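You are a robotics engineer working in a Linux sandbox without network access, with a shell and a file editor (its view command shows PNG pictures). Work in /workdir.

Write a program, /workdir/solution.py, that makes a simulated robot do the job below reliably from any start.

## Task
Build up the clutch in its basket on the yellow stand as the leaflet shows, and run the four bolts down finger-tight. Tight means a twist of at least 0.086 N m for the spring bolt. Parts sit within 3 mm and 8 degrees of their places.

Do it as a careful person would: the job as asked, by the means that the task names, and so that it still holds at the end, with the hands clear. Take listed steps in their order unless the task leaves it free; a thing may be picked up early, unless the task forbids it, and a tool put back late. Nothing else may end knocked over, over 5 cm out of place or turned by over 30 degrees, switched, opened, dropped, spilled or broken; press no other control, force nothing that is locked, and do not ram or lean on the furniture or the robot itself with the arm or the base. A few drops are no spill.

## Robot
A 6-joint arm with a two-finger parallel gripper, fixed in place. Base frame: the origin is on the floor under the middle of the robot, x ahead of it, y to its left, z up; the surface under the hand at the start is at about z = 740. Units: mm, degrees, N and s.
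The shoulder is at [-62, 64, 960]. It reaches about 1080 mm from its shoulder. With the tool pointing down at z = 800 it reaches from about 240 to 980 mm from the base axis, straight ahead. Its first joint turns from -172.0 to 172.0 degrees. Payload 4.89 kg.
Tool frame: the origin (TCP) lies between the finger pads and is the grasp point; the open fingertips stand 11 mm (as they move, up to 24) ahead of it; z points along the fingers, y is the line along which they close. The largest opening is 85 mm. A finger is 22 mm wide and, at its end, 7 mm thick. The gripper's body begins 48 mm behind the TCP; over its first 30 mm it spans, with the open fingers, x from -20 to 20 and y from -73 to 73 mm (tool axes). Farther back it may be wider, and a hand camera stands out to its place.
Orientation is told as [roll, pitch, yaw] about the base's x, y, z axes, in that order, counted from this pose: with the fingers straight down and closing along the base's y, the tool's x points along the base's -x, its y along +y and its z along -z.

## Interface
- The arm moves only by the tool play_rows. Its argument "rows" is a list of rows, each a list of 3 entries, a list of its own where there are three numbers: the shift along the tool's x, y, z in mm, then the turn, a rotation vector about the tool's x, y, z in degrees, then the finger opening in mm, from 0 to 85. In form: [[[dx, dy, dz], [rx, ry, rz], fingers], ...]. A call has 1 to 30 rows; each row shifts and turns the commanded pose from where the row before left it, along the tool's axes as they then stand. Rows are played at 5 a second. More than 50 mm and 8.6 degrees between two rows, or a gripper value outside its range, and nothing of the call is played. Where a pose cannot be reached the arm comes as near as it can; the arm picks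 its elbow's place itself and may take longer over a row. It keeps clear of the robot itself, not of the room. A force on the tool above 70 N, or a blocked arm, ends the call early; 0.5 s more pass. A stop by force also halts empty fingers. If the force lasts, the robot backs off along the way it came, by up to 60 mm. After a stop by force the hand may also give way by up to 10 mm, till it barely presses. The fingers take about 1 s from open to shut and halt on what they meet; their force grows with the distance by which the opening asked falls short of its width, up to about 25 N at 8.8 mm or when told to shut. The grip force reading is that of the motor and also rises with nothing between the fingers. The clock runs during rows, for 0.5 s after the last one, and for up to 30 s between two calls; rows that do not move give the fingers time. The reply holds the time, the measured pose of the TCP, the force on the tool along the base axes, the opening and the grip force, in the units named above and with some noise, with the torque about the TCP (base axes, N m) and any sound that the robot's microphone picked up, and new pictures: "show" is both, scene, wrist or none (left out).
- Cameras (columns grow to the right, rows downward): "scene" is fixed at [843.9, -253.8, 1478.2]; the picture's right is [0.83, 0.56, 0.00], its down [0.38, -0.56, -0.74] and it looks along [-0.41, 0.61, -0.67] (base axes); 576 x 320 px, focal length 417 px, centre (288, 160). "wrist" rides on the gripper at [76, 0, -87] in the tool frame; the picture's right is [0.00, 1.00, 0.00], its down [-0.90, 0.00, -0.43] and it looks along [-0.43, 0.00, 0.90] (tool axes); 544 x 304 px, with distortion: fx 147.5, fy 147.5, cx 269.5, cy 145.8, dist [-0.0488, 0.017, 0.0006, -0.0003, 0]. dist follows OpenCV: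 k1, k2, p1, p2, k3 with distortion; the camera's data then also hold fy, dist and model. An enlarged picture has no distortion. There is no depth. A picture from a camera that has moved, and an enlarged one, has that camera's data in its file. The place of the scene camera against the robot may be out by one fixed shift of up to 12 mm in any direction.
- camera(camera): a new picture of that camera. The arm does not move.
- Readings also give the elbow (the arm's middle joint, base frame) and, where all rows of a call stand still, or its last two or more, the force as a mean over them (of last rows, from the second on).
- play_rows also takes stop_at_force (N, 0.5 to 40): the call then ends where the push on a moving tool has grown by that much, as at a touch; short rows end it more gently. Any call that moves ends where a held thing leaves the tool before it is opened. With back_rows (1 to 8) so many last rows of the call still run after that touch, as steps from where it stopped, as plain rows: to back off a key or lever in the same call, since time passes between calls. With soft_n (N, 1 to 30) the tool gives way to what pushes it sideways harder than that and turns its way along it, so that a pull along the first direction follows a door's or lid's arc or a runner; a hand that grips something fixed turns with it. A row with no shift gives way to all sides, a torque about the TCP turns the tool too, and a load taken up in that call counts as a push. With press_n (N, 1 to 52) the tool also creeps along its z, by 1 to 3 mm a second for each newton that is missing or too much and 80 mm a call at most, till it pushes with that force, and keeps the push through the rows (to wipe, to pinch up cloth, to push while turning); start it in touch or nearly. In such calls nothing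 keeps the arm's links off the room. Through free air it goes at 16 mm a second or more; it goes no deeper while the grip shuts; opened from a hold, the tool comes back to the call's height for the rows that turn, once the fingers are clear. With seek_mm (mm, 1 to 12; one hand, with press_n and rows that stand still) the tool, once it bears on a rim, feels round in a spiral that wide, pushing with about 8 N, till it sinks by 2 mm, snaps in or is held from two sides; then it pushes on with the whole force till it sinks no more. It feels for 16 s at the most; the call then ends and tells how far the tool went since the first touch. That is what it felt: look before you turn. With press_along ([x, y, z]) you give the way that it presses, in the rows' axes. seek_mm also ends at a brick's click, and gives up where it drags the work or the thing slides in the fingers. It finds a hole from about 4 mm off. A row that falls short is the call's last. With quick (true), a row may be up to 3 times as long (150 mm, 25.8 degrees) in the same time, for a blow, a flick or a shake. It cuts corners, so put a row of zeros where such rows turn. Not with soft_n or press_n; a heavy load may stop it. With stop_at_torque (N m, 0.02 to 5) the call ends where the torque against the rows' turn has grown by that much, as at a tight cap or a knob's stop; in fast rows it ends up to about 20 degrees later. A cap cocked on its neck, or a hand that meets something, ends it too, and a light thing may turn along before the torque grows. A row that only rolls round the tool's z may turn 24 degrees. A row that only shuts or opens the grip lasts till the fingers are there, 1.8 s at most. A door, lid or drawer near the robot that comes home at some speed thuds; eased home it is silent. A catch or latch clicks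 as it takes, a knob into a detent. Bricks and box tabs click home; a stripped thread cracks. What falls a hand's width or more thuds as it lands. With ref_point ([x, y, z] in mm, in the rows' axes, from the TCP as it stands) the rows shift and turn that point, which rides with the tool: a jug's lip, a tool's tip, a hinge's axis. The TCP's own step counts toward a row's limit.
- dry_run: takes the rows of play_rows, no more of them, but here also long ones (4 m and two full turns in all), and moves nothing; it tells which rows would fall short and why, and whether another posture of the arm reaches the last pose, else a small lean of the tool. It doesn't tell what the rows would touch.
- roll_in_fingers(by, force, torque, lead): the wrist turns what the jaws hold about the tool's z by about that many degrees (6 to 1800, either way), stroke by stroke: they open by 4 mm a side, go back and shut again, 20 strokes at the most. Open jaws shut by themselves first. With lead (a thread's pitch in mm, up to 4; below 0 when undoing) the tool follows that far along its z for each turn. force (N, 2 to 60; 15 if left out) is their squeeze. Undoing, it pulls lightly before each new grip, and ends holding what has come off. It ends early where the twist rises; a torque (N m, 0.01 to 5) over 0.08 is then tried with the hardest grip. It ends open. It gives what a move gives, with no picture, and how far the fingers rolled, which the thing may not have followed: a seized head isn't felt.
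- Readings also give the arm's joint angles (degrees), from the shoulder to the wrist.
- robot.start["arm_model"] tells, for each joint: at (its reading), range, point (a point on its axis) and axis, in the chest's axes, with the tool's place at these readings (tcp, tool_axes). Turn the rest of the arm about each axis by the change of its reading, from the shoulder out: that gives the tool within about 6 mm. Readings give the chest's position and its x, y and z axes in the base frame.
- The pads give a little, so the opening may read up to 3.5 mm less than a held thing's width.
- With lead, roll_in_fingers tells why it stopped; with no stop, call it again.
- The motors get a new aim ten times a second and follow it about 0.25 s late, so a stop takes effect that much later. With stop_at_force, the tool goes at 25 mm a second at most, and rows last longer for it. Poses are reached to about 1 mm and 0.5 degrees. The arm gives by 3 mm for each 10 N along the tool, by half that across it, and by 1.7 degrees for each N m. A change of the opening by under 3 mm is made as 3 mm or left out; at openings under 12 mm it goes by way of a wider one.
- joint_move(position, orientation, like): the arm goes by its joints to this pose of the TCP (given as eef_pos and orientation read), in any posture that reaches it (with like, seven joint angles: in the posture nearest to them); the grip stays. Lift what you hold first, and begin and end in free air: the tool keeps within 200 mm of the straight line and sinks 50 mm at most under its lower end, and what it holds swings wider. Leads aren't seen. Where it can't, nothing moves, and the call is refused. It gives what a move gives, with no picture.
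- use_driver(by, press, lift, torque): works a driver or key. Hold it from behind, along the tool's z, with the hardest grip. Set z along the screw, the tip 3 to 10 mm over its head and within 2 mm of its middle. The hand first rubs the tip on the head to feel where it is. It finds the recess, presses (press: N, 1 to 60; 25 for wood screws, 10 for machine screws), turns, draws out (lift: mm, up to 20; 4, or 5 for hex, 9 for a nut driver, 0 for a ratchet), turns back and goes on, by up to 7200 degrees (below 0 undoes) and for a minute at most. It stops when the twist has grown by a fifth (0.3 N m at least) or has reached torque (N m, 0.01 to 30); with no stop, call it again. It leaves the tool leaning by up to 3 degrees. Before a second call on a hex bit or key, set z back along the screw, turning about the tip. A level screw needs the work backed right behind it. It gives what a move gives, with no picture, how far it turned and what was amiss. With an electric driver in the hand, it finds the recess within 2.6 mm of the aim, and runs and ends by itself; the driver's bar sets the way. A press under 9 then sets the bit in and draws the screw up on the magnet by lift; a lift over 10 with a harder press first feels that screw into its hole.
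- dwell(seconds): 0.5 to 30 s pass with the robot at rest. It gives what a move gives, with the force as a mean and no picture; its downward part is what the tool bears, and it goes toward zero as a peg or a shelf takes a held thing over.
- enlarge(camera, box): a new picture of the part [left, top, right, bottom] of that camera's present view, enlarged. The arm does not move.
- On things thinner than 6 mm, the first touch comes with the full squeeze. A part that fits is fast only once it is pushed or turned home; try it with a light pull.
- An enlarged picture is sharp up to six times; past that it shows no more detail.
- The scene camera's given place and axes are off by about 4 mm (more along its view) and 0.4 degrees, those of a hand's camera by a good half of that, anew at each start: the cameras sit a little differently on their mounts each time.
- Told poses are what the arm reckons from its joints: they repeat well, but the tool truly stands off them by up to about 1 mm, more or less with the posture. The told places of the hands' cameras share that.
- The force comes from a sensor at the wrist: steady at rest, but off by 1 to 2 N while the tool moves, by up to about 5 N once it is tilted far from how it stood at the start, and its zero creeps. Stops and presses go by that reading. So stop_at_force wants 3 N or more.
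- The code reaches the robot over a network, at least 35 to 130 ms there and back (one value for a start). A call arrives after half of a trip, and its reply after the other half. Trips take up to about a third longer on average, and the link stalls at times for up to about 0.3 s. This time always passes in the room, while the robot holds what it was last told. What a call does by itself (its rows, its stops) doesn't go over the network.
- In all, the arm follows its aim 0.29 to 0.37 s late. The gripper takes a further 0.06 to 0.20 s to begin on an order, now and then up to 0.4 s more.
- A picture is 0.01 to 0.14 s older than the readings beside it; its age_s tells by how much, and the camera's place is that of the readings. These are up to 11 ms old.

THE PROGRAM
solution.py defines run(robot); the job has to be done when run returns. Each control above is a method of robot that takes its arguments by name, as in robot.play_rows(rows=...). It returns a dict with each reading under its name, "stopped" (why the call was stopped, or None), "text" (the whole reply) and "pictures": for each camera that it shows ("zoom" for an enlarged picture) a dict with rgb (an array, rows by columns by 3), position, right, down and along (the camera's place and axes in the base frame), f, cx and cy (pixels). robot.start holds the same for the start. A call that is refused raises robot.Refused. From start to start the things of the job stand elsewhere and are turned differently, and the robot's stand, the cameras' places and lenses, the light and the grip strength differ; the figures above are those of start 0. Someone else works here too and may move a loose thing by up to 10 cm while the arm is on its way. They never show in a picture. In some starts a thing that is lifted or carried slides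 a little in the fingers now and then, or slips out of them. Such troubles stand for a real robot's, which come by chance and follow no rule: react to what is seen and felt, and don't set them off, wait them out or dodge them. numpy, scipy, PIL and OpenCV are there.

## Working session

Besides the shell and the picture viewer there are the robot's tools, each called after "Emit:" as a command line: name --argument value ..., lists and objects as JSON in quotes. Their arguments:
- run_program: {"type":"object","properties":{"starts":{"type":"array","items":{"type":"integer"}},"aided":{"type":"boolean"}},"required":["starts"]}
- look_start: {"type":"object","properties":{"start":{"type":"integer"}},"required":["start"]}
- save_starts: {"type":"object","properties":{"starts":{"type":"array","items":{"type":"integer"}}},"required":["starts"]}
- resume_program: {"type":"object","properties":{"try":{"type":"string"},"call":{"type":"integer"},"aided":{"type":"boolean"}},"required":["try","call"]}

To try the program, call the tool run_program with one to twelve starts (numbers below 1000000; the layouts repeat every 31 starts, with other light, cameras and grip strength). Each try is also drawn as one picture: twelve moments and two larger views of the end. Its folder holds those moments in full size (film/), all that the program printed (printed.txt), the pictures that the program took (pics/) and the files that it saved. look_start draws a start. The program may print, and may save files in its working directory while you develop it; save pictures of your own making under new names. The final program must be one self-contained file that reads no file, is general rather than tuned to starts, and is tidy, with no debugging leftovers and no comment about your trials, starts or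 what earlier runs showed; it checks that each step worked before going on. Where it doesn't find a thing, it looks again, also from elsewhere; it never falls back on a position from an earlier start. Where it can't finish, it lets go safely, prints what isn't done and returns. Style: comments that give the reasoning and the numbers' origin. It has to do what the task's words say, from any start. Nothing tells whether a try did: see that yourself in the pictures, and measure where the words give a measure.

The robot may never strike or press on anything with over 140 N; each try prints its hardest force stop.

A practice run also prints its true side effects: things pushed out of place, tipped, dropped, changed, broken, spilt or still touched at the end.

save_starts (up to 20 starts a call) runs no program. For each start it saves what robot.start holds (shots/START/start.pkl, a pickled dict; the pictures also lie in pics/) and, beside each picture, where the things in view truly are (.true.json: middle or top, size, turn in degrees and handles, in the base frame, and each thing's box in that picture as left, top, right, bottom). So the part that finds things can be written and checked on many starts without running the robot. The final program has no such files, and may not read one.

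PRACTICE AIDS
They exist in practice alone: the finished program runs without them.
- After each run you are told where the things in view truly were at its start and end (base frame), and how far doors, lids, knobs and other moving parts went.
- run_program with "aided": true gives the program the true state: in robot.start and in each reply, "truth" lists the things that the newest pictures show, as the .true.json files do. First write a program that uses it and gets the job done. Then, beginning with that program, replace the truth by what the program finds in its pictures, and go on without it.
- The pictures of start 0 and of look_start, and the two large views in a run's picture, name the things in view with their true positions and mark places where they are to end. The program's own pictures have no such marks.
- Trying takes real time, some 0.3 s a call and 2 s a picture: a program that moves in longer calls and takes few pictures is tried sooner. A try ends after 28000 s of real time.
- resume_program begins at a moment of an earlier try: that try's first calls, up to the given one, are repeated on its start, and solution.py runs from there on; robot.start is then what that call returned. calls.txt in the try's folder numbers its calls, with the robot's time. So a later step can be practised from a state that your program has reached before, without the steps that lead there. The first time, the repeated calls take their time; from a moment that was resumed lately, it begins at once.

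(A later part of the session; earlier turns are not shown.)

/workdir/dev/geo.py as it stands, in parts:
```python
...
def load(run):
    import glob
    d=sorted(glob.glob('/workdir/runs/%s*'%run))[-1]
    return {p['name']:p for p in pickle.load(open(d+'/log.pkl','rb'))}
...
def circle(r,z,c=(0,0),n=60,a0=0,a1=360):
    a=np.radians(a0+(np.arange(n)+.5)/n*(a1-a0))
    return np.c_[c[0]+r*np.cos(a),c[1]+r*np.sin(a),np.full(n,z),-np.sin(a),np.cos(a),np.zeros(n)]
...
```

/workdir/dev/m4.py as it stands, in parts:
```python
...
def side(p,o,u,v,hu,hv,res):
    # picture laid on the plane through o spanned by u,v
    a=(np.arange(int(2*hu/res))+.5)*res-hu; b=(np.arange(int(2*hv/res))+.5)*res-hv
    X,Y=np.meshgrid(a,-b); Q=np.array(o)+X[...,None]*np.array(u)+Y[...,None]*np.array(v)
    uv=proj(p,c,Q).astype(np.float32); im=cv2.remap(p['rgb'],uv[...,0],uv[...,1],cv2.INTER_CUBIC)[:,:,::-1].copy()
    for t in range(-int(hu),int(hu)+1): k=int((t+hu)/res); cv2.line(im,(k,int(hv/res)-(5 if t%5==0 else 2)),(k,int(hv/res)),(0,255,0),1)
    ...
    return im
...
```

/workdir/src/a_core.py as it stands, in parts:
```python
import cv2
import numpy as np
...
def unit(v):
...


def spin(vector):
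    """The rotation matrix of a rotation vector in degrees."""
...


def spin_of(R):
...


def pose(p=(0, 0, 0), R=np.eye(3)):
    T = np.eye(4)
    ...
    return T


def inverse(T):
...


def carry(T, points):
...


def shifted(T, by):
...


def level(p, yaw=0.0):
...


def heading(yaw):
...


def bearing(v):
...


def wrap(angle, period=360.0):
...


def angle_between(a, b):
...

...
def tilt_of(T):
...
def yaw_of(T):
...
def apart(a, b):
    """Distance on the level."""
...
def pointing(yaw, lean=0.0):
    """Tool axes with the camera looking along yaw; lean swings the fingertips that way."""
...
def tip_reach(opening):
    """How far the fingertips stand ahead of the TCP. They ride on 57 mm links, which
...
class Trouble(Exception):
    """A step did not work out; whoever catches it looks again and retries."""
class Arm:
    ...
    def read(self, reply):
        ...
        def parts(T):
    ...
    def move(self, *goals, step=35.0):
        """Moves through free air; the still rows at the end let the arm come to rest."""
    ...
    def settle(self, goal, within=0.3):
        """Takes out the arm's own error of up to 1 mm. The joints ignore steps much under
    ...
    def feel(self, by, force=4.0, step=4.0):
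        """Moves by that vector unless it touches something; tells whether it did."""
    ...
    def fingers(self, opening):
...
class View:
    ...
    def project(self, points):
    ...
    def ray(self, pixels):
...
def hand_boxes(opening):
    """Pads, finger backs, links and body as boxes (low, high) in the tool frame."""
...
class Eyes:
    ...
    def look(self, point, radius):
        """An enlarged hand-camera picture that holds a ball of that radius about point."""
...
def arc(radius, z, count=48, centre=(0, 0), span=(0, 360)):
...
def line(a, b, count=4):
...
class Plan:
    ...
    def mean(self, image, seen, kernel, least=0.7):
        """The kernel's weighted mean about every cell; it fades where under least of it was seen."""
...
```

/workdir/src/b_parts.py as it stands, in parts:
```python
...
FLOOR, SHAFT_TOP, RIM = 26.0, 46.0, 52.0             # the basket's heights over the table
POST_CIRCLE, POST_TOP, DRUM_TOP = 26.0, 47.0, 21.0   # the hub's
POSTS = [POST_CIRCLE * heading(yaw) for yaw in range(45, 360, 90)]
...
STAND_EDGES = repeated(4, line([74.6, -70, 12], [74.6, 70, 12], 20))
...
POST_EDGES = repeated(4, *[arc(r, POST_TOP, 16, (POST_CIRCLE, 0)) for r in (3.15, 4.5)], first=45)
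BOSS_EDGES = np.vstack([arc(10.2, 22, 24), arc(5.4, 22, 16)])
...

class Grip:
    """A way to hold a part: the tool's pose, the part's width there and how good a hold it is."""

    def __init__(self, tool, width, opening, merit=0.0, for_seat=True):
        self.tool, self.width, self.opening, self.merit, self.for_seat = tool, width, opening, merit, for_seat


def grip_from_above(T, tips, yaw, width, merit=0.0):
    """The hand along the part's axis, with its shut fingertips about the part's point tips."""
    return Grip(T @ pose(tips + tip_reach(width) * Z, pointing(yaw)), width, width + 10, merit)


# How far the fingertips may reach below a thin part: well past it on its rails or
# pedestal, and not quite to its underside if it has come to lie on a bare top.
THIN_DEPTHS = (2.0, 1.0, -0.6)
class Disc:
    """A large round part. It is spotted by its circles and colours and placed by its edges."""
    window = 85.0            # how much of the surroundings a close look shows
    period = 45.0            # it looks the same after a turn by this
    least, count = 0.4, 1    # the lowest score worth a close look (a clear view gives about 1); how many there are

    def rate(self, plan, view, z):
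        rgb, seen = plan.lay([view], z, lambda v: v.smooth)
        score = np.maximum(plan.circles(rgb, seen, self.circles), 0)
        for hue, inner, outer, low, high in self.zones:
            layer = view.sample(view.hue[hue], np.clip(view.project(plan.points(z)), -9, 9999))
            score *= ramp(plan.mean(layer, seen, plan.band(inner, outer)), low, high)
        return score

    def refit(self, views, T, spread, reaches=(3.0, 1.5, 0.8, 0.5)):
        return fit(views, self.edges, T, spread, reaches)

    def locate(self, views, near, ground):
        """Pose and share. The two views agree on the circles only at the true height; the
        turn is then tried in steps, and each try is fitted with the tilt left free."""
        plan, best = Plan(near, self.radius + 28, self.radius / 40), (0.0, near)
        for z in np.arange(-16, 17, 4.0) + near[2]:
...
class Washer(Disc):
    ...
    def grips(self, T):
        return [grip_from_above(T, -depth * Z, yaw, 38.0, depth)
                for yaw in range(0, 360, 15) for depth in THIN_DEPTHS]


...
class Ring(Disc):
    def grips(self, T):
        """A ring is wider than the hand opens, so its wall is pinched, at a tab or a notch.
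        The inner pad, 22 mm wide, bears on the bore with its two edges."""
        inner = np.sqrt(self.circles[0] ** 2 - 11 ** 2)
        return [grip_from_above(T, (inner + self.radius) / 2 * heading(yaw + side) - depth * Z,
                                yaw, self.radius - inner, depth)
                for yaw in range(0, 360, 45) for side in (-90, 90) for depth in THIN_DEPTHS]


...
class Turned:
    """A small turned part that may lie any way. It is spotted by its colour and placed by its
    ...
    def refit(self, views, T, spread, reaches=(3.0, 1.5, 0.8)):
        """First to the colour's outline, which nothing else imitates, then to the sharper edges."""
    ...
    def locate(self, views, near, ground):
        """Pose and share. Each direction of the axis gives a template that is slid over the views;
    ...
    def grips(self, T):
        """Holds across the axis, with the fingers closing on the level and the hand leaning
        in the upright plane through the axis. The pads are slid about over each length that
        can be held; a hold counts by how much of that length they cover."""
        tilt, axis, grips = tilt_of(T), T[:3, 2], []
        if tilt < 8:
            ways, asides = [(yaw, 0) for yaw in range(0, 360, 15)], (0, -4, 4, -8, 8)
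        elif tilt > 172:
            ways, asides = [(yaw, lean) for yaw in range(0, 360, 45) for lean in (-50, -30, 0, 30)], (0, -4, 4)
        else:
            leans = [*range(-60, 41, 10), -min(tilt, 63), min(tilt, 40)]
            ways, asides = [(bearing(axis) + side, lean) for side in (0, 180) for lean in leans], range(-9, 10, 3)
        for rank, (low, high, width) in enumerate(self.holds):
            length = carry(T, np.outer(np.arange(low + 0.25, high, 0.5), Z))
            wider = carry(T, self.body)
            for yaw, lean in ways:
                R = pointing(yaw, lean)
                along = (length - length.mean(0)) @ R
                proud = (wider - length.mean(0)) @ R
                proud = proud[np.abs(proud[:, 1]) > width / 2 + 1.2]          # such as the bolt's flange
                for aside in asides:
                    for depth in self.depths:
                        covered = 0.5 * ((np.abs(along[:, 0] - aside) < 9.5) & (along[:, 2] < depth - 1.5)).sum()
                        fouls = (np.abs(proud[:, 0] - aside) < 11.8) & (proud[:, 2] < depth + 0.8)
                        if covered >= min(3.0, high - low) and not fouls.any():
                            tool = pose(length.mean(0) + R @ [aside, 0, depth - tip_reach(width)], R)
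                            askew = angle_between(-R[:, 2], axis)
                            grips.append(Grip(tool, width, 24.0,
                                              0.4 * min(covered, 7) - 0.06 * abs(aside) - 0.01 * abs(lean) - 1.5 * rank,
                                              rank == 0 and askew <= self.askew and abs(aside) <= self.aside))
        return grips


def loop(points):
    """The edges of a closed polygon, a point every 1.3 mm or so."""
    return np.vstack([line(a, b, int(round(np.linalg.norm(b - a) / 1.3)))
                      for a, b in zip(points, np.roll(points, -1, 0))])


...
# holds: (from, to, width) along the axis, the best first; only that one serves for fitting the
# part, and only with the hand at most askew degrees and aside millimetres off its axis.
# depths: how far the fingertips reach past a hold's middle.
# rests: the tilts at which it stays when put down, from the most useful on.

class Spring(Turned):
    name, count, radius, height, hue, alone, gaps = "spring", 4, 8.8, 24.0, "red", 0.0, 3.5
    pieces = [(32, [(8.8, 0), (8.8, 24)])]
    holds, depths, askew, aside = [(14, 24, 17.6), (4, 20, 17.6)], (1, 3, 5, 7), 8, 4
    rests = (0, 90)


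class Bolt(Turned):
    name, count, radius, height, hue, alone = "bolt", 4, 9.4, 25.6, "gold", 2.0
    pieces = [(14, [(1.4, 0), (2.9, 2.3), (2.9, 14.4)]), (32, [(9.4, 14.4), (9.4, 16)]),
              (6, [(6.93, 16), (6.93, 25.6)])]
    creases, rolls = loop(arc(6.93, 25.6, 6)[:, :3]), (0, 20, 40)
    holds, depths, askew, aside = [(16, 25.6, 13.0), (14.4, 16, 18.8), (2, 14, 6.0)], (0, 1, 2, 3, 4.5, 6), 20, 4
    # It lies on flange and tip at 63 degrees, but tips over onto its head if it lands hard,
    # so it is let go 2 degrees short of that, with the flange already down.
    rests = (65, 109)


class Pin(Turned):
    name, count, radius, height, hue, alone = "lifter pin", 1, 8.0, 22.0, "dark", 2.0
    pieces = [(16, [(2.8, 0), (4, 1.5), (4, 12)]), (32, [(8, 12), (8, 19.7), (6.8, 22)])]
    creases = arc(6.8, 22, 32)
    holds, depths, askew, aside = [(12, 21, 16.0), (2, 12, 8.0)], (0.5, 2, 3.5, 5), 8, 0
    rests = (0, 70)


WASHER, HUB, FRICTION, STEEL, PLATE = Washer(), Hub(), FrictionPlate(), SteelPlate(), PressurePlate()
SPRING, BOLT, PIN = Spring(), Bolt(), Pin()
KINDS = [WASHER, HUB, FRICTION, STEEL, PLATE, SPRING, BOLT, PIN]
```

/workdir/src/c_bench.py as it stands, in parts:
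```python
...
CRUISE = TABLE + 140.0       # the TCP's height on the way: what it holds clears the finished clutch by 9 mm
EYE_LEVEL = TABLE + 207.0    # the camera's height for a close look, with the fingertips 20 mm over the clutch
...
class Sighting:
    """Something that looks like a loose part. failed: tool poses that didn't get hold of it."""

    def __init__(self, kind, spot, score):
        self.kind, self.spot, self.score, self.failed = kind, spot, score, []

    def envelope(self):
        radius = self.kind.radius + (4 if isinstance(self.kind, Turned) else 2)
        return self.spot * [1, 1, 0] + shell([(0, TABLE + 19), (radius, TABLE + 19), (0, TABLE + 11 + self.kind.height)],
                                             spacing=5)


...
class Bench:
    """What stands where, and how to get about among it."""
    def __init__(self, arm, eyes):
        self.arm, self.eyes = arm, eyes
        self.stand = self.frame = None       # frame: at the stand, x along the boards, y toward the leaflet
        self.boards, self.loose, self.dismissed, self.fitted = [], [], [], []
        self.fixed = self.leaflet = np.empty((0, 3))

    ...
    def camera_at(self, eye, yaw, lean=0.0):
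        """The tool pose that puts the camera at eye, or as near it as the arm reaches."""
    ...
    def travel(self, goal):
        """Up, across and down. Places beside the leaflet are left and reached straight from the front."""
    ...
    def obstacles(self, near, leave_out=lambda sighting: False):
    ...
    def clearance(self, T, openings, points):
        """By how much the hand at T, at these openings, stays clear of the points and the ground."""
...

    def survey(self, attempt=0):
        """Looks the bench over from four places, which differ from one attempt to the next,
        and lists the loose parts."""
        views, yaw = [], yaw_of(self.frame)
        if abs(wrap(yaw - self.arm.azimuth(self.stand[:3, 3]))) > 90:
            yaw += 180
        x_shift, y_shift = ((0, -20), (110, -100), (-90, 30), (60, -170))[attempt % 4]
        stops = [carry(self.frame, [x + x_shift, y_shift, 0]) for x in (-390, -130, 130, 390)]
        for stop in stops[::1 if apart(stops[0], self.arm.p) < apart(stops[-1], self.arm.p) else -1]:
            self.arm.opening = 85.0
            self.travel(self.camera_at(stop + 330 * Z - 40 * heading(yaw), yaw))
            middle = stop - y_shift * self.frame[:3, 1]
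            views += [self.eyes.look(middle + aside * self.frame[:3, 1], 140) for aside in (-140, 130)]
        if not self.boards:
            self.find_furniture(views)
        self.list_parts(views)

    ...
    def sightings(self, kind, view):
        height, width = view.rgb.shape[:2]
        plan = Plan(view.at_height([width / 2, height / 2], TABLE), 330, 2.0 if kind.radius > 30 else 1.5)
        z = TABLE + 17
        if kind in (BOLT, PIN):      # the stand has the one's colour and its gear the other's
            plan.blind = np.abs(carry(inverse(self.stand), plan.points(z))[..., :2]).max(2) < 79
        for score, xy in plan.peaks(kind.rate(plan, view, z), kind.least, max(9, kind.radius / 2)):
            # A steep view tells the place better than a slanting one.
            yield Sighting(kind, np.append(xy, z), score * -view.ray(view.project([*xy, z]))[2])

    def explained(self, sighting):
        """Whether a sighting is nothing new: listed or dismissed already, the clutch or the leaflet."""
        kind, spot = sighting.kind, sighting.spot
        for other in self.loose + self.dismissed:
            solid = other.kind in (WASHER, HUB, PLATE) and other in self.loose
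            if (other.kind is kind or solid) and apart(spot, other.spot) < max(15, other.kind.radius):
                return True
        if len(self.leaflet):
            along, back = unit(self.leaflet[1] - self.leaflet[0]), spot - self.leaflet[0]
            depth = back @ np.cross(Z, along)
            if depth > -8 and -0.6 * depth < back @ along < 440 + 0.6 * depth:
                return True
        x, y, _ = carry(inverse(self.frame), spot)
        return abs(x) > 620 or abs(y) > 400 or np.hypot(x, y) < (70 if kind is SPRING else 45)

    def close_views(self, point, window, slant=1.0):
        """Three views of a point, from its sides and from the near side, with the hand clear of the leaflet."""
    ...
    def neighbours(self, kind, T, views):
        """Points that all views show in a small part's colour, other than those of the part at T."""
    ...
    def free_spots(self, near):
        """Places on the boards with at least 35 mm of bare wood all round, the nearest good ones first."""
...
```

```bash
cd /workdir; df -h . | tail -1; cp -r src /workdir/dev/src_bak1
python3 - <<'E'
import re
p='src/b_parts.py'; s=open(p).read()
old=s[s.index('class Grip:'):s.index('# How far the fingertips may reach below')]
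new='''class Grip:
    """A way to hold a part. H is the part's pose in the tool frame, width its width between
    the pads and opening the one to come down with. Only a hold for_seat serves to fit the part."""

    def __init__(self, kind, part, tool, width, opening, merit=0.0, for_seat=True):
        self.kind, self.part, self.tool, self.H = kind, part, tool, inverse(tool) @ part
        self.width, self.opening, self.merit, self.for_seat = width, opening, merit, for_seat


'''
s=s.replace(old,new)
s=s.replace('''    def refit(self, views, T, spread, reaches=(3.0, 1.5, 0.8, 0.5)):
        return fit(views, self.edges, T, spread, reaches)
''','''    def refit(self, views, T, spread, reaches=(3.0, 1.5, 0.8, 0.5)):
        return fit(views, self.edges, T, spread, reaches)

    def from_above(self, T, tips, yaw, width, merit=0.0):
        """The hand along the part's axis, with its shut fingertips about the part's point tips."""
        return Grip(self, T, T @ pose(tips + tip_reach(width) * Z, pointing(yaw)), width, width + 10, merit)
''')
s=s.replace('''        return [grip_from_above(T, -depth * Z, yaw, 38.0, depth)
                for yaw in range(0, 360, 15) for depth in THIN_DEPTHS]''','''        return [self.from_above(T @ level((0, 0, 0), yaw), -depth * Z, 90, 38.0, depth)
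                for yaw in range(0, 360, 15) for depth in THIN_DEPTHS]''')
s=s.replace('grip_from_above(T, (inner + self.radius) / 2 * heading(yaw + side) - depth * Z,','self.from_above(T, (inner + self.radius) / 2 * heading(yaw + side) - depth * Z,')
s=s.replace('grip_from_above(','self.from_above(')
s=s.replace('''    least, count = 0.4, 1    # the lowest score worth a close look (a clear view gives about 1); how many there are
''','''    least, count = 0.4, 1    # the lowest score worth a close look (a clear view gives about 1); how many there are
    rests, rolls = (), (0,)

    @property
    def middle(self):
        return self.face * Z
''')
old=s[s.index("        tilt, axis, grips = tilt_of(T), T[:3, 2], []"):s.index("def loop(points)")]
new='''        tilt, axis, grips = tilt_of(T), T[:3, 2], []
        if tilt < 8:
            ways, asides = [(yaw, 0) for yaw in range(0, 360, 15)], (0, -4, 4, -8, 8)
        elif tilt > 172:
            ways, asides = [(yaw, lean) for yaw in range(0, 360, 45) for lean in (-50, -30, 0, 30)], (0, -4, 4)
        else:
            leans = [*range(-60, 41, 10), -min(tilt, 63), min(tilt, 40)]
            ways, asides = [(bearing(axis) + side, lean) for side in (0, 180) for lean in leans], range(-9, 10, 3)
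        for rank, (low, high, width) in enumerate(self.holds):
            length = carry(T, np.outer(np.arange(low + 0.25, high, 0.5), Z))
            for yaw, lean in ways:
                R = pointing(yaw, lean)
                along = (length - length.mean(0)) @ R
                proud = (carry(T, self.body) - length.mean(0)) @ R
                proud = proud[np.abs(proud[:, 1]) > width / 2 + 1.2]          # such as the bolt's flange
                # The pads square the part up: its x comes to lie along their closing line.
                held = unit(axis - (axis @ R[:, 1]) * R[:, 1])
                squared = np.array([R[:, 1], np.cross(held, R[:, 1]), held]).T
                part = pose(length.mean(0) - (low + high) / 2 * held, squared)
                askew = angle_between(-R[:, 2], held)
                for aside in asides:
                    for depth in self.depths:
                        covered = 0.5 * ((np.abs(along[:, 0] - aside) < 9.5) & (along[:, 2] < depth - 1.5)).sum()
                        fouls = (np.abs(proud[:, 0] - aside) < 11.8) & (proud[:, 2] < depth + 0.8)
                        if covered >= min(3.0, high - low) and not fouls.any():
                            tool = pose(length.mean(0) + R @ [aside, 0, depth - tip_reach(width)], R)
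                            merit = 0.4 * min(covered, 7) - 0.06 * abs(aside) - 0.01 * abs(lean) - 1.5 * rank
                            grips.append(Grip(self, part, tool, width, 24.0, merit, rank == 0 and askew <= self.askew
                                              and abs(aside) <= self.aside and depth <= self.deepest))
        return grips


'''
s=s.replace(old,new)
s=s.replace('''    holds, depths, askew, aside = [(14, 24, 17.6), (4, 20, 17.6)], (1, 3, 5, 7), 8, 4
    rests = (0, 90)
''','''    holds, depths = [(14, 24, 17.6), (4, 20, 17.6)], (1, 3, 5, 7)
    askew, aside, deepest, rests = 8, 4, 7, (0, 90)

    def grips(self, T):
        """Either end may be the top."""
        ends = (T, T @ pose(self.height * Z, spin(180 * X)))
        return [grip for end in ends if tilt_of(end) < 135 for grip in Turned.grips(self, end)]
''')
s=s.replace('''    holds, depths, askew, aside = [(16, 25.6, 13.0), (14.4, 16, 18.8), (2, 14, 6.0)], (0, 1, 2, 3, 4.5, 6), 20, 4
''','''    holds, depths = [(16, 25.6, 13.0), (14.4, 16, 18.8), (2, 14, 6.0)], (0, 1, 2, 3, 4.5, 6)
    askew, aside, deepest = 20, 4, 6
''')
s=s.replace('''    holds, depths, askew, aside = [(12, 21, 16.0), (2, 12, 8.0)], (0.5, 2, 3.5, 5), 8, 0
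    rests = (0, 70)
''','''    holds, depths = [(12, 21, 16.0), (2, 12, 8.0)], (0.5, 2, 3.5, 5)
    askew, aside, deepest, rests = 8, 0, 0.5, (0, 70)
''')
s=s.replace('''# part, and only with the hand at most askew degrees and aside millimetres off its axis.
# depths: how far the fingertips reach past a hold's middle.
''','''# part, and only with the hand at most askew degrees and aside millimetres off its axis.
# depths: how far the fingertips reach past a hold's middle; for fitting, up to deepest.
''')
open(p,'w').write(s)

p='src/c_bench.py'; s=open(p).read()
s=s.replace('''    """Something that looks like a loose part. failed: tool poses that didn't get hold of it."""

    def __init__(self, kind, spot, score):
        self.kind, self.spot, self.score, self.failed = kind, spot, score, []
''','''    """Something that looks like a loose part."""

    def __init__(self, kind, spot, score):
        self.kind, self.spot, self.score = kind, spot, score
''')
s=s.replace("self.boards, self.loose, self.dismissed, self.fitted = [], [], [], []","self.boards, self.loose, self.doubted, self.fitted, self.surveys = [], [], [], [], 0")
s=s.replace('''    def survey(self, attempt=0):
        """Looks the bench over from four places, which differ from one attempt to the next,
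        and lists the loose parts."""''','''    def survey(self):
        """Looks the bench over from four places, which differ from one survey to the next,
        and lists the loose parts."""''')
s=s.replace("(60, -170))[attempt % 4]","(60, -170))[self.surveys % 4]\n        self.surveys += 1")
s=s.replace('''            yield Sighting(kind, np.append(xy, z), score * -view.ray(view.project([*xy, z]))[2])
''','''            doubts = sum(other.kind is kind and apart(other.spot, xy) < 12 for other in self.doubted)
            yield Sighting(kind, np.append(xy, z), score * -view.ray(view.project([*xy, z]))[2] * 0.4 ** doubts)
''')
s=s.replace('''        """Whether a sighting is nothing new: listed or dismissed already, the clutch or the leaflet."""
        kind, spot = sighting.kind, sighting.spot
        for other in self.loose + self.dismissed:
            solid = other.kind in (WASHER, HUB, PLATE) and other in self.loose
''','''        """Whether a sighting is nothing new: listed already, the clutch or the leaflet."""
        kind, spot = sighting.kind, sighting.spot
        for other in self.loose:
            solid = other.kind in (WASHER, HUB, PLATE)
''')
open(p,'w').write(s)
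E
cat > src/d_job.py <<'E'


# ---------------------------------------------------------------- taking up and putting down

LEANS = (-62.0, 42.0)      # farther over, the gripper's body or the camera comes down on the bench
ROOM = 3.0                 # more room than this round the fingers is no gain
HOVER = 24.0               # from this high the camera sees past a held part to what lies under it


def corners_of(boxes):
    return np.vstack([np.where([[i & 1, i & 2, i & 4] for i in range(8)], high, low) for low, high in boxes])


def ways_to_rest(grip):
    """[(rank, lean)]: the hand's leans at which the held part can be set down in one of its rests."""
    upright = np.degrees(np.arctan2(-grip.H[0, 2], -grip.H[2, 2]))
    part, pads = carry(grip.H, grip.kind.body), corners_of(hand_boxes(grip.width))
    return [(rank, lean) for rank, rest in enumerate(grip.kind.rests)
            for lean in {wrap(upright - rest), wrap(upright + rest)}
            if LEANS[0] <= lean <= LEANS[1]
            and (pads @ pointing(0, lean)[2]).min() > (part @ pointing(0, lean)[2]).min() + 0.8]


class Hand:
    def __init__(self, bench):
        self.bench, self.arm, self.eyes = bench, bench.arm, bench.eyes
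        self.held = None       # the Grip in use
        self.missed = []       # tool poses that got no hold

    def fetch(self, kind):
        """Ends holding such a part so that it can be fitted. One that lies badly is first set down
        better on a free spot; a bolt that stands on its head needs that twice."""
        bench = self.bench
        if not any(s.kind is kind for s in bench.loose):
            bench.survey()
        sighting = max((s for s in bench.loose if s.kind is kind), key=lambda s: s.score, default=None)
        if sighting is None:
            raise Trouble("no %s is in sight" % kind.name)
        for _ in range(4):
            bench.loose.remove(sighting)
            self.pick(self.choose_grip(kind, *self.inspect(sighting)))
            if self.held.for_seat:
                return
            sighting = self.set_down()
        raise Trouble("the %s does not come to lie well" % kind.name)

    def inspect(self, sighting):
        kind, bench = sighting.kind, self.bench
        views = bench.close_views(sighting.spot, kind.window)
        T, share = kind.locate(views, sighting.spot, bench.ground)
        if share < 0.55:
            bench.doubted.append(sighting)
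            raise Trouble("no %s is where one was seen" % kind.name)
        if isinstance(kind, Disc) and tilt_of(T) < 2.5:
            T = level(T[:3, 3], yaw_of(T))
        return T, views

    def choose_grip(self, kind, T, views):
        """The best hold with room for the hand. One that needs a change of grip counts much less."""
        bench, middle, options = self.bench, carry(T, kind.middle), []
        points = np.vstack([bench.neighbours(kind, T, views), bench.obstacles(
            middle, lambda s: isinstance(s.kind, Turned) and apart(s.spot, middle) < kind.window - 12)])
        for grip in kind.grips(T):
            merit = grip.merit - 0.3 * self.twist(grip.tool) - 3 * sum(
                np.linalg.norm(tool[:3, 3] - grip.tool[:3, 3]) < 6
                and np.linalg.norm(spin_of(tool[:3, :3].T @ grip.tool[:3, :3])) < 20 for tool in self.missed)
            if not grip.for_seat:
                merit -= 4 + 5 * min((rank for rank, _ in ways_to_rest(grip)), default=np.inf)
            options.append((merit, grip))
        best, chosen = -np.inf, None
        for merit, grip in sorted(options, key=lambda option: -option[0]):
            if merit + ROOM <= best:
                break
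            room = bench.clearance(grip.tool, (grip.width, grip.opening), points)
            if room > 0 and merit + min(room, ROOM) > best:
                best, chosen = merit + min(room, ROOM), grip
        if chosen is None:
            bench.doubted.append(Sighting(kind, middle, 0.0))
            raise Trouble("there is no room to grip the %s" % kind.name)
        return chosen

    def twist(self, tool):
        """How far the wrist is turned from the middle of its range, in quarter turns."""
        return abs(wrap(bearing(tool[:3, 1]) - 90 - self.arm.azimuth(tool[:3, 3]))) / 90

    def pick(self, grip):
        """A last look from just above shows whether the part is still there, and takes out
        the error that the arm has in this posture."""
        arm, kind = self.arm, grip.kind
        up = -grip.tool[:3, 2] if isinstance(kind, Disc) else Z
        arm.opening = 85.0 if isinstance(kind, Disc) else 50.0
        self.bench.travel(shifted(grip.tool, 32 * up))
        middle = carry(grip.part, kind.middle)
        view = self.eyes.look(middle, kind.radius + 14)
        T, share = max((kind.refit([view], grip.part @ level((0, 0, 0), roll), [2, 2, 0.1, 0.3, 0.3, 0.5])
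                        for roll in kind.rolls), key=lambda t: t[1])
        if share < 0.45:
            raise Trouble("the %s has moved" % kind.name)
        tool = shifted(grip.tool, carry(T, kind.middle) - middle)
        arm.opening = grip.opening
        arm.move(shifted(tool, 24 * up), step=8)
        arm.settle(shifted(tool, 24 * up))
        arm.feel(tool[:3, 3] - arm.p)
        left = (arm.p - tool[:3, 3]) @ up
        self.missed.append(grip.tool)
        if left > 1.5:
            raise Trouble("the fingers met something on their way to the %s" % kind.name)
        grip.H = shifted(grip.H, left * up @ -tool[:3, :3])
        if abs(arm.fingers(0) - grip.width) > 3.5:
            raise Trouble("the fingers did not close on the %s" % kind.name)
        self.missed.pop()
        self.held, grip.width = grip, arm.width
        arm.move(shifted(arm.T, 24 * Z), step=6)

    def in_hand(self, view):
        """Takes the held part's pose from a picture, since it shifts as the fingers shut and may slide."""
        grip, arm = self.held, self.arm
        if abs(arm.width - grip.width) > 3.5:
            raise Trouble("the %s has slipped" % grip.kind.name)
        T, share = grip.kind.refit([view], arm.T @ grip.H, [1.5, 1.5, 0.7, 2, 2, 3])
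        if share < 0.45:
            raise Trouble("the %s has slid in the fingers" % grip.kind.name)
        grip.H = inverse(arm.T) @ T

    def let_go(self, by=7.0):
        """Opens just enough and rises straight up."""
        arm, self.held = self.arm, None
        arm.fingers(arm.width + by)
        arm.move(shifted(arm.T, 28 * Z), step=7)

    def resting_place(self):
        """The tool pose that sets the held small part down, with room to take it up again."""
        grip, bench, options = self.held, self.bench, []
        kind = grip.kind
        rank, lean = min(ways_to_rest(grip), default=(0, 0), key=lambda way: (way[0], abs(way[1])))
        for spot in bench.free_spots(self.arm.p):
            points = bench.obstacles(spot)
            for yaw in range(0, 360, 30):
                T = pose(R=pointing(yaw, lean)) @ grip.H
                T = shifted(T, spot - [*carry(T, kind.middle)[:2], carry(T, kind.body)[:, 2].min()])
                tools = [T @ inverse(grip.H)]
                if kind.rests[rank]:
                    R = pointing(bearing(T[:3, 2]), -55)
                    tools.append(pose(carry(T, kind.height * Z) - 18 * R[:, 2], R))
                room = min(bench.clearance(shifted(tool, 2 * Z), [26.0], points) for tool in tools)
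                options.append((min(room, 8) - max(map(self.twist, tools)) - apart(spot, self.arm.p) / 300, tools[0]))
        merit, tool = max(options, key=lambda option: option[0], default=(-np.inf, None))
        if merit < -5:
            raise Trouble("there is no free spot for the %s" % kind.name)
        return tool

    def set_down(self):
        """Puts a small part on a free spot and a large one back where it was."""
        arm, grip = self.arm, self.held
        kind = grip.kind
        if isinstance(kind, Disc):
            tool = grip.part @ inverse(grip.H)
        else:
            tool = self.resting_place()
        self.bench.travel(shifted(tool, HOVER * Z))
        arm.feel(-(HOVER - 4) * Z)
        arm.feel(tool[:3, 3] - arm.p - 4 * Z, force=3.0, step=1.0)
        sighting = Sighting(kind, carry(arm.T @ grip.H, kind.middle), 2.0)
        self.bench.loose.append(sighting)
        self.let_go()
        return sighting

    def recover(self):
        """Gets the hand up and empty after a mishap."""
        arm = self.arm
        if self.held and arm.width < 1.5:
            self.held = None
        if not self.held and arm.opening == 0:
            arm.fingers(arm.width + 7 if arm.width > 1.5 else 14)
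        arm.move(shifted(arm.T, max(0.0, CRUISE - arm.p[2]) * Z), step=12)
        if self.held:
            self.set_down()

    # ---- fitting

    def aim(self, goals, height, mark, window):
        """Brings the held part that high over one of the goals and returns the goal as a picture
        from there shows it. mark = (pose, edges) of what the part is to go on."""
        arm, grip, bench = self.arm, self.held, self.bench

        def ease(goal):
            tool = shifted(goal, height * Z) @ inverse(grip.H)
            return min(bench.clearance(tool, [grip.opening], bench.leaflet), 10) - self.twist(tool)
        goal = max(goals, key=ease)
        bench.travel(shifted(goal, height * Z) @ inverse(grip.H))
        view = self.eyes.look(goal[:3, 3] + 0.7 * height * Z, window)
        self.in_hand(view)
        T, share = fit([view], mark[1], mark[0], [1, 1, 0.01, 0.01, 0.01, 0.3], (2, 1, 0.6))
        return T @ inverse(mark[0]) @ goal if share > 0.3 else goal

    def insert(self, goals, entry, mark, window, slack=2.0, beyond=2.0):
        """Lowers the held part to a goal, whose guide it meets entry mm higher up. Where it
        stops over slack mm short, it is lifted off and tried again a little to one side.
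        Returns the part's pose."""
        arm, grip = self.arm, self.held
        nudges = [np.zeros(3)] + [1.3 * heading(yaw) for yaw in (0, 180, 60, 240, 120, 300)]
        for count in (1, len(nudges)):
            tool = self.aim(goals, entry + HOVER, mark, window) @ inverse(grip.H)
            for nudge in nudges[:count]:
                over = shifted(tool, (entry + 3) * Z + nudge)
                arm.move(over, step=8)
                arm.settle(over)
                arm.feel(-(entry + 3 + beyond) * Z, step=3.0)
                if arm.p[2] - tool[2, 3] < slack:
                    return arm.T @ grip.H
                arm.move(shifted(arm.T, (over[2, 3] - arm.p[2]) * Z), step=5)
        raise Trouble("the %s does not go on" % grip.kind.name)


# ---------------------------------------------------------------- the job

def turns(T, step, first=0.0):
    return [T @ level((0, 0, 0), first + yaw) for yaw in range(0, 360, step)]


class Job:
    def __init__(self, robot):
        self.arm = Arm(robot)
        self.eyes = Eyes(self.arm)
        self.bench = Bench(self.arm, self.eyes)
        self.hand = Hand(self.bench)
        self.hub = self.plate = None       # their poses in the basket
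        self.stack = FLOOR                 # the height over the table of what is in the basket

    def steps(self):
        """In the leaflet's order."""
        steps = [("find the stand", self.bench.find_stand), ("measure the stand", self.bench.calibrate),
                 ("find the parts", self.bench.survey), ("fit the thrust washer", self.fit_washer),
                 ("fit the hub", self.fit_hub)]
        for kind in (FRICTION, STEEL, FRICTION, STEEL, FRICTION):
            steps.append(("fit a " + kind.name, partial(self.fit_ring, kind)))
        steps += [("fit the pressure plate", self.fit_plate), ("find the small parts", self.bench.survey)]
        steps += [("fit a spring", partial(self.fit_spring, post)) for post in range(4)]
        for post in (0, 2, 1, 3):
            steps += [("set a bolt in its post", partial(self.set_bolt, post)),
                      ("run a bolt down", partial(self.run_down, post))]
        return steps + [("fit the lifter pin", self.fit_pin)]

    def in_basket(self, height):
        return shifted(self.bench.stand, height * Z)

    def at_post(self, post, z):
        """A pose on that post's axis, z over the hub's underside, with x along the posts' circle."""
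        return self.hub @ level(POSTS[post] + z * Z, bearing(POSTS[post]) + 90)

    def look_in(self, radius, height):
        """Two views into the basket."""
        bench, views = self.bench, []
        point = self.in_basket(height)[:3, 3]
        for turn in (-60, 60):
            yaw = self.arm.azimuth(point) + turn
            self.arm.opening = 85.0
            bench.travel(bench.camera_at(np.append(point[:2], EYE_LEVEL + 10) - 45 * heading(yaw), yaw))
            views.append(self.eyes.look(point, radius))
        return views

    def confirm(self, kind, T, views, within=1.5):
        """Books the part as fitted if the views show it at T."""
        seen, share = kind.refit(views, T, [2, 2, 1.5, 1, 1, 3])
        if share < 0.4 or abs(seen[2, 3] - T[2, 3]) > within:
            raise Trouble("the %s is not seen in its place" % kind.name)
        self.bench.fitted.append((kind, seen))
        return level([*seen[:2, 3], T[2, 3]], yaw_of(seen))

    def fit_washer(self):
        self.hand.fetch(WASHER)
        # The fingertips reach the floor first, which leaves the washer up to 2 mm over it.
        self.hand.insert(turns(self.in_basket(FLOOR + 1), 45), SHAFT_TOP - FLOOR,
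                         (self.bench.stand, STAND_EDGES), 100, slack=3.5)
        self.hand.let_go()
        self.confirm(WASHER, self.in_basket(FLOOR), self.look_in(35, FLOOR))

    def fit_hub(self):
        self.hand.fetch(HUB)
        T = self.hand.insert(turns(self.in_basket(FLOOR + 2), 90), RIM - FLOOR - 2, (self.bench.stand, STAND_EDGES), 100)
        self.hand.let_go(9)
        self.hub = self.confirm(HUB, level(self.in_basket(FLOOR + 2)[:3, 3], yaw_of(T)), self.look_in(60, 55))
        self.stack = self.feel_stack()

    def feel_stack(self):
        """The height of the pack, felt with the open fingers between the hub's ribs and the basket's wall."""
        arm, bench = self.arm, self.bench
        yaw = yaw_of(self.hub) + 22.5
        azimuth = arm.azimuth(self.hub[:3, 3])
        over = pose(self.in_basket(RIM + 4 + tip_reach(84.5))[:3, 3], pointing(azimuth + wrap(yaw - azimuth, 45)))
        arm.opening = 85.0
        bench.travel(shifted(over, 30 * Z))
        arm.move(over, step=10)
        arm.settle(over, 0.6)
        arm.feel(-(RIM - FLOOR + 3) * Z, step=3.0)
        height = arm.p[2] - tip_reach(arm.width) - bench.stand[2, 3]
        arm.move(shifted(over, 30 * Z), step=12)
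        return height

    def fit_ring(self, kind):
        """The fingers don't fit between hub and basket with a ring in them, so it is let go just over
        them, in line with the basket's slots (friction) or the hub's ribs (steel), and slides home."""
        hand, bench = self.hand, self.bench
        hand.fetch(kind)
        guide, top = (bench.stand, FLOOR + 2 + DRUM_TOP) if kind is FRICTION else (self.hub, RIM)
        below = tip_reach(hand.held.width) - hand.held.H[2, 3]
        goal = level([*guide[:2, 3], bench.stand[2, 3] + top + 0.7 + max(below, 0)], yaw_of(guide))
        hand.insert(turns(goal, 45), 4, (bench.stand, STAND_EDGES), 100, beyond=0.0)
        hand.let_go(6)
        height = self.feel_stack()
        if abs(height - self.stack - kind.height) > 1.2:
            raise Trouble("the %s is not home" % kind.name)
        bench.fitted.append((kind, shifted(goal, (bench.stand[2, 3] + self.stack - goal[2, 3]) * Z)))
        self.stack = height

    def fit_plate(self):
        self.hand.fetch(PLATE)
        goal = shifted(self.hub, 17 * Z)       # on the hub's flange (4 mm) and the pack (13 mm)
        self.hand.insert(turns(goal, 90), POST_TOP - 17, (self.bench.stand, STAND_EDGES), 100)
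        self.hand.let_go()
        views = self.look_in(60, 60)
        self.plate = self.confirm(PLATE, goal, views)
        self.hub, _ = fit(views, POST_EDGES, self.hub, [1, 1, 0.01, 0.01, 0.01, 2], (2, 1, 0.5))

    def post_mark(self, post):
        return self.at_post(post, POST_TOP), np.vstack([arc(3.15, 0, 24), arc(4.5, 0, 24)])

    def fit_spring(self, post):
        self.hand.fetch(SPRING)
        goal = self.at_post(post, 25)
        self.hand.insert(turns(goal, 180), POST_TOP - 25, self.post_mark(post), 32)
        self.hand.let_go()
        self.confirm(SPRING, goal, [self.eyes.look(carry(goal, SPRING.middle), 25)], 2.5)

    def set_bolt(self, post):
        self.hand.fetch(BOLT)
        goal = self.at_post(post, POST_TOP - 3)
        T = self.hand.insert(turns(goal, 180), 3, self.post_mark(post), 32, beyond=12)
        self.hand.let_go()
        self.standing = self.confirm(BOLT, shifted(goal, (T[2, 3] - goal[2, 3]) * Z),
                                     [self.eyes.look(carry(goal, BOLT.middle), 25)], 2.5)

    def run_down(self, post):
        arm = self.arm
        spot = self.at_post(post, 0)[:3, 3] * [1, 1, 0] + (self.standing[2, 3] + 18.5 + tip_reach(12)) * Z
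        azimuth = arm.azimuth(spot)
        tool = pose(spot, pointing(azimuth + wrap(yaw_of(self.standing) - 90 - azimuth, 60)))
        arm.opening = 22.0
        self.bench.travel(shifted(tool, 14 * Z))
        arm.settle(shifted(tool, 14 * Z))
        arm.feel(-14 * Z)
        for _ in range(6):
            reply = arm.read(arm.robot.roll_in_fingers(by=1800, force=15, torque=0.13, lead=1.0))
            if reply["stopped"]:
                break
        arm.opening = arm.width
        arm.move(shifted(arm.T, 28 * Z), step=7)

    def fit_pin(self):
        self.hand.fetch(PIN)
        # The fingers pass between the bolts' heads but not their flanges, so the pin drops its last 8 mm.
        goal = shifted(self.plate, 18 * Z)
        self.hand.insert(turns(goal, 90), 4, (self.plate, BOSS_EDGES), 32, beyond=0.0)
        self.hand.let_go(4)
        self.confirm(PIN, shifted(self.plate, 10 * Z), self.look_in(25, 70))

    def attempt(self, step):
        """Tries a step until it has worked; returns the last trouble if it never does."""
        for _ in range(8):
            try:
                if self.bench.frame is not None:
                    self.hand.recover()
                return step()
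            except (Trouble, self.arm.robot.Refused) as error:
                trouble = error
                print("Trying again: %s." % trouble)
        return trouble

    def run(self):
        steps = self.steps()
        while steps:
            trouble = self.attempt(steps[0][1])
            if trouble:
                print("Stopped, as %s. Not done: %s." % (trouble, ", ".join(name for name, _ in steps)))
                break
            steps.pop(0)
        self.attempt(lambda: self.arm.move(shifted(self.arm.T, 80 * Z)))


def run(robot):
    Job(robot).run()
E
sed -i 's/^import cv2$/from functools import partial\n\nimport cv2/' src/a_core.py
cat > dev/wrap.py <<'E'


# ======== development wrapper ========
import pickle, time, base64, zlib, traceback
np.set_printoptions(suppress=True, precision=2, linewidth=200)
def show(T): return '%s y%.1f t%.1f' % (T[:3,3].round(1), yaw_of(T), tilt_of(T))
NAMES={'hub':'clutch hub','spring':'clutch spring','bolt':'spring bolt'}
class Dbg:
    calls=0; t=0; truth=[]; views=[]; job=None; tag=''; states={}
def say(*a): print('[%d %.0f]' % (Dbg.calls, Dbg.t), *a, flush=True)
class Spy:
    def __init__(s, robot): s.r=robot; s.start=robot.start; s.Refused=robot.Refused
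    def __getattr__(s, name):
        f=getattr(s.r, name)
        def call(**k):
            r=f(**k); Dbg.calls+=1; Dbg.t=r.get('time', Dbg.t) or Dbg.t
            t=r.get('truth')
            if t: Dbg.truth=t['things'] if isinstance(t, dict) else t
            if name in ('roll_in_fingers',): say('ROLL', r['stopped'], '|', r['eef_pos'], r['wrist_force'], r['wrist_torque'], r['gripper_width'], '|', ' / '.join(l for l in r['text'].split('\n') if not l.startswith(('time','eef','orient','wrist','grip','grasp','joint','elbow','chest','truth')))[:300])
            elif r.get('stopped') and 'stop_at_force' not in k: say('STOPPED', r['stopped'])
            for l in r.get('text','').split('\n'):
                if l.lower().startswith(('sound','heard','micro')): say('SOUND', l[:100])
            return r
        return call
def true(kind, p):
    c=[t for t in Dbg.truth if t['name']==NAMES.get(kind.name, kind.name)]
    if not c: return ''
    t=min(c, key=lambda t: apart(t['centre'], p))
    return 'TRUE %s y%s t%s z%s' % (t['centre'], t['yaw'], t['tilt'], t['foot_top_z'])
def wrapm(cls, name, after=None, before=None):
    f=getattr(cls, name)
    def g(self, *a, **k):
        if before: before(self, *a, **k)
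        r=f(self, *a, **k)
        if after: after(self, r, *a, **k)
        return r
    setattr(cls, name, g)
def keep(self, v, *a):
    Dbg.views.append(dict(call=Dbg.calls, png=cv2.imencode('.png', v.rgb)[1], f=v.f, centre=v.centre, told=v.told, hand=v.hand, opening=v.opening))
wrapm(Eyes, 'look', keep)
wrapm(Bench, 'find_stand', lambda s, r: say('stand', show(s.stand), s.eyes.white))
wrapm(Bench, 'calibrate', lambda s, r: say('cal', show(s.stand), s.eyes.mount))
wrapm(Bench, 'survey', lambda s, r: say('survey', ' '.join('%s(%d,%d %.2f)' % (x.kind.name[:4], *x.spot[:2], x.score) for x in s.loose), 'leaflet' if len(s.leaflet) else 'NO LEAFLET'))
for c in (Disc, Turned):
    wrapm(c, 'locate', lambda s, r, v, near, g: say(' locate', s.name, near[:2].round(), '->', show(r[0]), 'mid', carry(r[0], s.height/2*Z).round(1), '%.2f' % r[1], true(s, r[0][:3,3])))
def lean_of(T): return np.degrees(np.arctan2(-T[2,0], -T[2,2]))
wrapm(Hand, 'choose_grip', lambda s, g, *a: say(' grip yaw %.0f lean %.0f w%.1f seat %s merit %.1f H' % (bearing(g.tool[:3,1])-90, lean_of(g.tool), g.width, g.for_seat, g.merit), g.H[:3,3].round(1), 'askew %.0f' % angle_between(g.H[:3,2], -Z)))
wrapm(Hand, 'pick', lambda s, r, g: say(' picked w%.1f' % s.arm.width, s.arm.force))
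wrapm(Hand, 'set_down', lambda s, r: say(' set down', r.spot.round(1), 'lean %.0f' % lean_of(s.arm.T)))
def _b(s, v): Dbg.H=s.held.H.copy()
wrapm(Hand, 'in_hand', lambda s, r, v: say('  in hand moved', (s.held.H[:3,3]-Dbg.H[:3,3]).round(2), spin_of(s.held.H[:3,:3]@Dbg.H[:3,:3].T).round(1), 'share %.2f' % Dbg.share), _b)
wrapm(Hand, 'aim', lambda s, r, goals, *a: say('  aim off', (r[:3,3]-goals[0][:3,3]).round(2), 'share %.2f' % Dbg.fshare))
wrapm(Hand, 'insert', lambda s, r, goals, *a, **k: say(' inserted', show(r), 'left %.1f' % (r[2,3]-goals[0][2,3])))
wrapm(Arm, 'feel', lambda s, r, by, **k: say('   feel', r, 'went %.1f of %.1f' % (np.linalg.norm(s.p-Dbg.p0), np.linalg.norm(by)), s.force) if r else None, lambda s, *a, **k: setattr(Dbg, 'p0', s.p))
wrapm(Job, 'feel_stack', lambda s, r: say(' stack %.2f' % r))
wrapm(Job, 'confirm', lambda s, r, kind, T, *a: say(' confirmed', kind.name, show(s.bench.fitted[-1][1]), '%.2f' % Dbg.share, true(kind, T[:3,3])))
def _r(s, r, views, T, *a): Dbg.share=r[1]; Dbg.last=(s.name, show(T), show(r[0]), round(r[1], 2))
for c in (Disc, Turned): wrapm(c, 'refit', _r)
_fit=fit
def fit(*a, **k):
    r=_fit(*a, **k); Dbg.fshare=r[1]; return r
def _t(s, *a): Exception.__init__(s, *a); say('TROUBLE', *a, '| last refit', getattr(Dbg, 'last', ''))
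Trouble.__init__=_t
class Pk(pickle.Pickler):
    def persistent_id(s, o):
        if isinstance(o, (Disc, Turned)): return o.name
        if isinstance(o, Spy): return 'robot'
        if isinstance(o, (Job, Arm, Eyes, Bench, Hand, Sighting, Grip)): return None
def dump_state(job):
    def plain(o): return {k: v for k, v in o.__dict__.items() if not isinstance(v, (Arm, Eyes, Bench, Hand, Spy)) and k != 'reply'}
    b=plain(job.bench)
    for k in ('loose', 'doubted'): b[k]=[(x.kind.name, x.spot.copy(), x.score) for x in b[k]]
    b['fitted']=[(k.name, T) for k, T in b['fitted']]; b['fixed']=np.float32(b['fixed'])
    return pickle.dumps(dict(job=plain(job), arm=plain(job.arm), eyes=plain(job.eyes), bench=b, hand=plain(job.hand), calls=Dbg.calls))
def load_state(blob, robot):
    d=pickle.loads(blob); K={k.name: k for k in KINDS}
    job, arm, eyes, bench, hand=[c.__new__(c) for c in (Job, Arm, Eyes, Bench, Hand)]
    for o, k in ((job,'job'), (arm,'arm'), (eyes,'eyes'), (bench,'bench'), (hand,'hand')): o.__dict__.update(d[k])
    for k in ('loose', 'doubted'): setattr(bench, k, [Sighting(K[n], s, c) for n, s, c in getattr(bench, k)])
    bench.fitted=[(K[n], T) for n, T in bench.fitted]; bench.fixed=np.float64(bench.fixed)
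    arm.robot=robot; eyes.arm=arm; bench.arm=hand.arm=job.arm=arm; bench.eyes=hand.eyes=job.eyes=eyes; hand.bench=job.bench=bench; job.hand=hand
    Dbg.calls=d['calls']
    return job
def run(robot):
    robot=Spy(robot)
    job=load_state(zlib.decompress(base64.b64decode(RESUME[1])), robot) if RESUME else Job(robot)
    first=RESUME[0] if RESUME else 0
    _steps=job.steps
    def steps():
        out=[]
        for i, (name, f) in enumerate(_steps()):
            def g(i=i, name=name, f=f):
                if i not in Dbg.states:
                    Dbg.states[i]=dump_state(job); say('== STEP', i, name, 'cpu %.0f' % time.process_time())
                return f()
            if first <= i < LAST: out.append((name, g))
        return out
    Job.steps=lambda s: steps()
    try: job.run()
    except Exception: traceback.print_exc(file=__import__('sys').stdout)
    say('END'); pickle.dump(dict(views=Dbg.views, states=Dbg.states), open('log.pkl', 'wb'))
E
cat > dev/build.py <<'E'
#!/usr/bin/env python3
# build.py [final] | [last=N] [resume=run:step] [extra=file]
import sys,glob,pickle,base64,zlib
a=dict(x.split('=') if '=' in x else (x,1) for x in sys.argv[1:])
s=''.join(open(f).read() for f in sorted(glob.glob('/workdir/src/*.py')))
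if 'final' not in a:
    s+=open('/workdir/dev/wrap.py').read(); R=None
    if 'resume' in a:
        run,step=a['resume'].split(':'); d=sorted(glob.glob('/workdir/runs/%s*'%run))[-1]
        b=pickle.load(open(d+'/log.pkl','rb'))['states'][int(step)]
        R=(int(step),base64.b64encode(zlib.compress(b)).decode()); print(d,'call',pickle.loads(b)['calls'])
    s+='LAST=%s\nRESUME=%r\n'%(a.get('last',99),R)
    if 'extra' in a: s+=open(a['extra']).read()
open('/workdir/solution.py','w').write(s); compile(s,'s','exec'); print(len(s))
E
python3 dev/build.py last=11; python3 -c "
exec(open('dev/ld.py').read())
import time
for k,T in ((SPRING,pose((300,300,749),spin(90*X))),(BOLT,pose((300,300,749),spin(109*X))),(BOLT,pose((300,300,749),spin(63*X))),(BOLT,pose((300,300,749))),(PIN,pose((300,300,749),spin(70*X))),(PIN,pose((300,300,749))),(BOLT,pose((300,300,749),spin(180*X)))):
    t=time.time(); G=k.grips(T); W=[ways_to_rest(g) for g in G]
    print(k.name,round(tilt_of(T)),len(G),'seat',sum(g.for_seat for g in G),'rank0',sum(any(r==0 for r,_ in w) for w in W),'any',sum(bool(w) for w in W),round(time.time()-t,1))
"
```

```text
/dev/vda        252G  1.8G   80G   3% /
86726
spring 90 2672 seat 0 rank0 496 any 1572 0.3
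bolt 109 294 seat 0 rank0 52 any 208 0.1
bolt 63 278 seat 33 rank0 120 any 195 0.1
bolt 0 480 seat 288 rank0 0 any 0 0.1
lifter pin 70 639 seat 1 rank0 247 any 456 0.1
lifter pin 0 480 seat 24 rank0 480 any 480 0.1
bolt 180 208 seat 0 rank0 0 any 88 0.0
```

```bash
cd /workdir; python3 - <<'E'
p='src/d_job.py'; s=open(p).read()
s=s.replace('''    return [(rank, lean) for rank, rest in enumerate(grip.kind.rests)
            for lean in {wrap(upright - rest), wrap(upright + rest)}
            if LEANS[0] <= lean <= LEANS[1]
''','''    return [(rank, float(np.clip(lean, *LEANS))) for rank, rest in enumerate(grip.kind.rests)
            for lean in {wrap(upright - rest), wrap(upright + rest)}
            if abs(lean - np.clip(lean, *LEANS)) < 3.5
''')
open(p,'w').write(s)
E
python3 dev/build.py last=18
```

```text
86761
```

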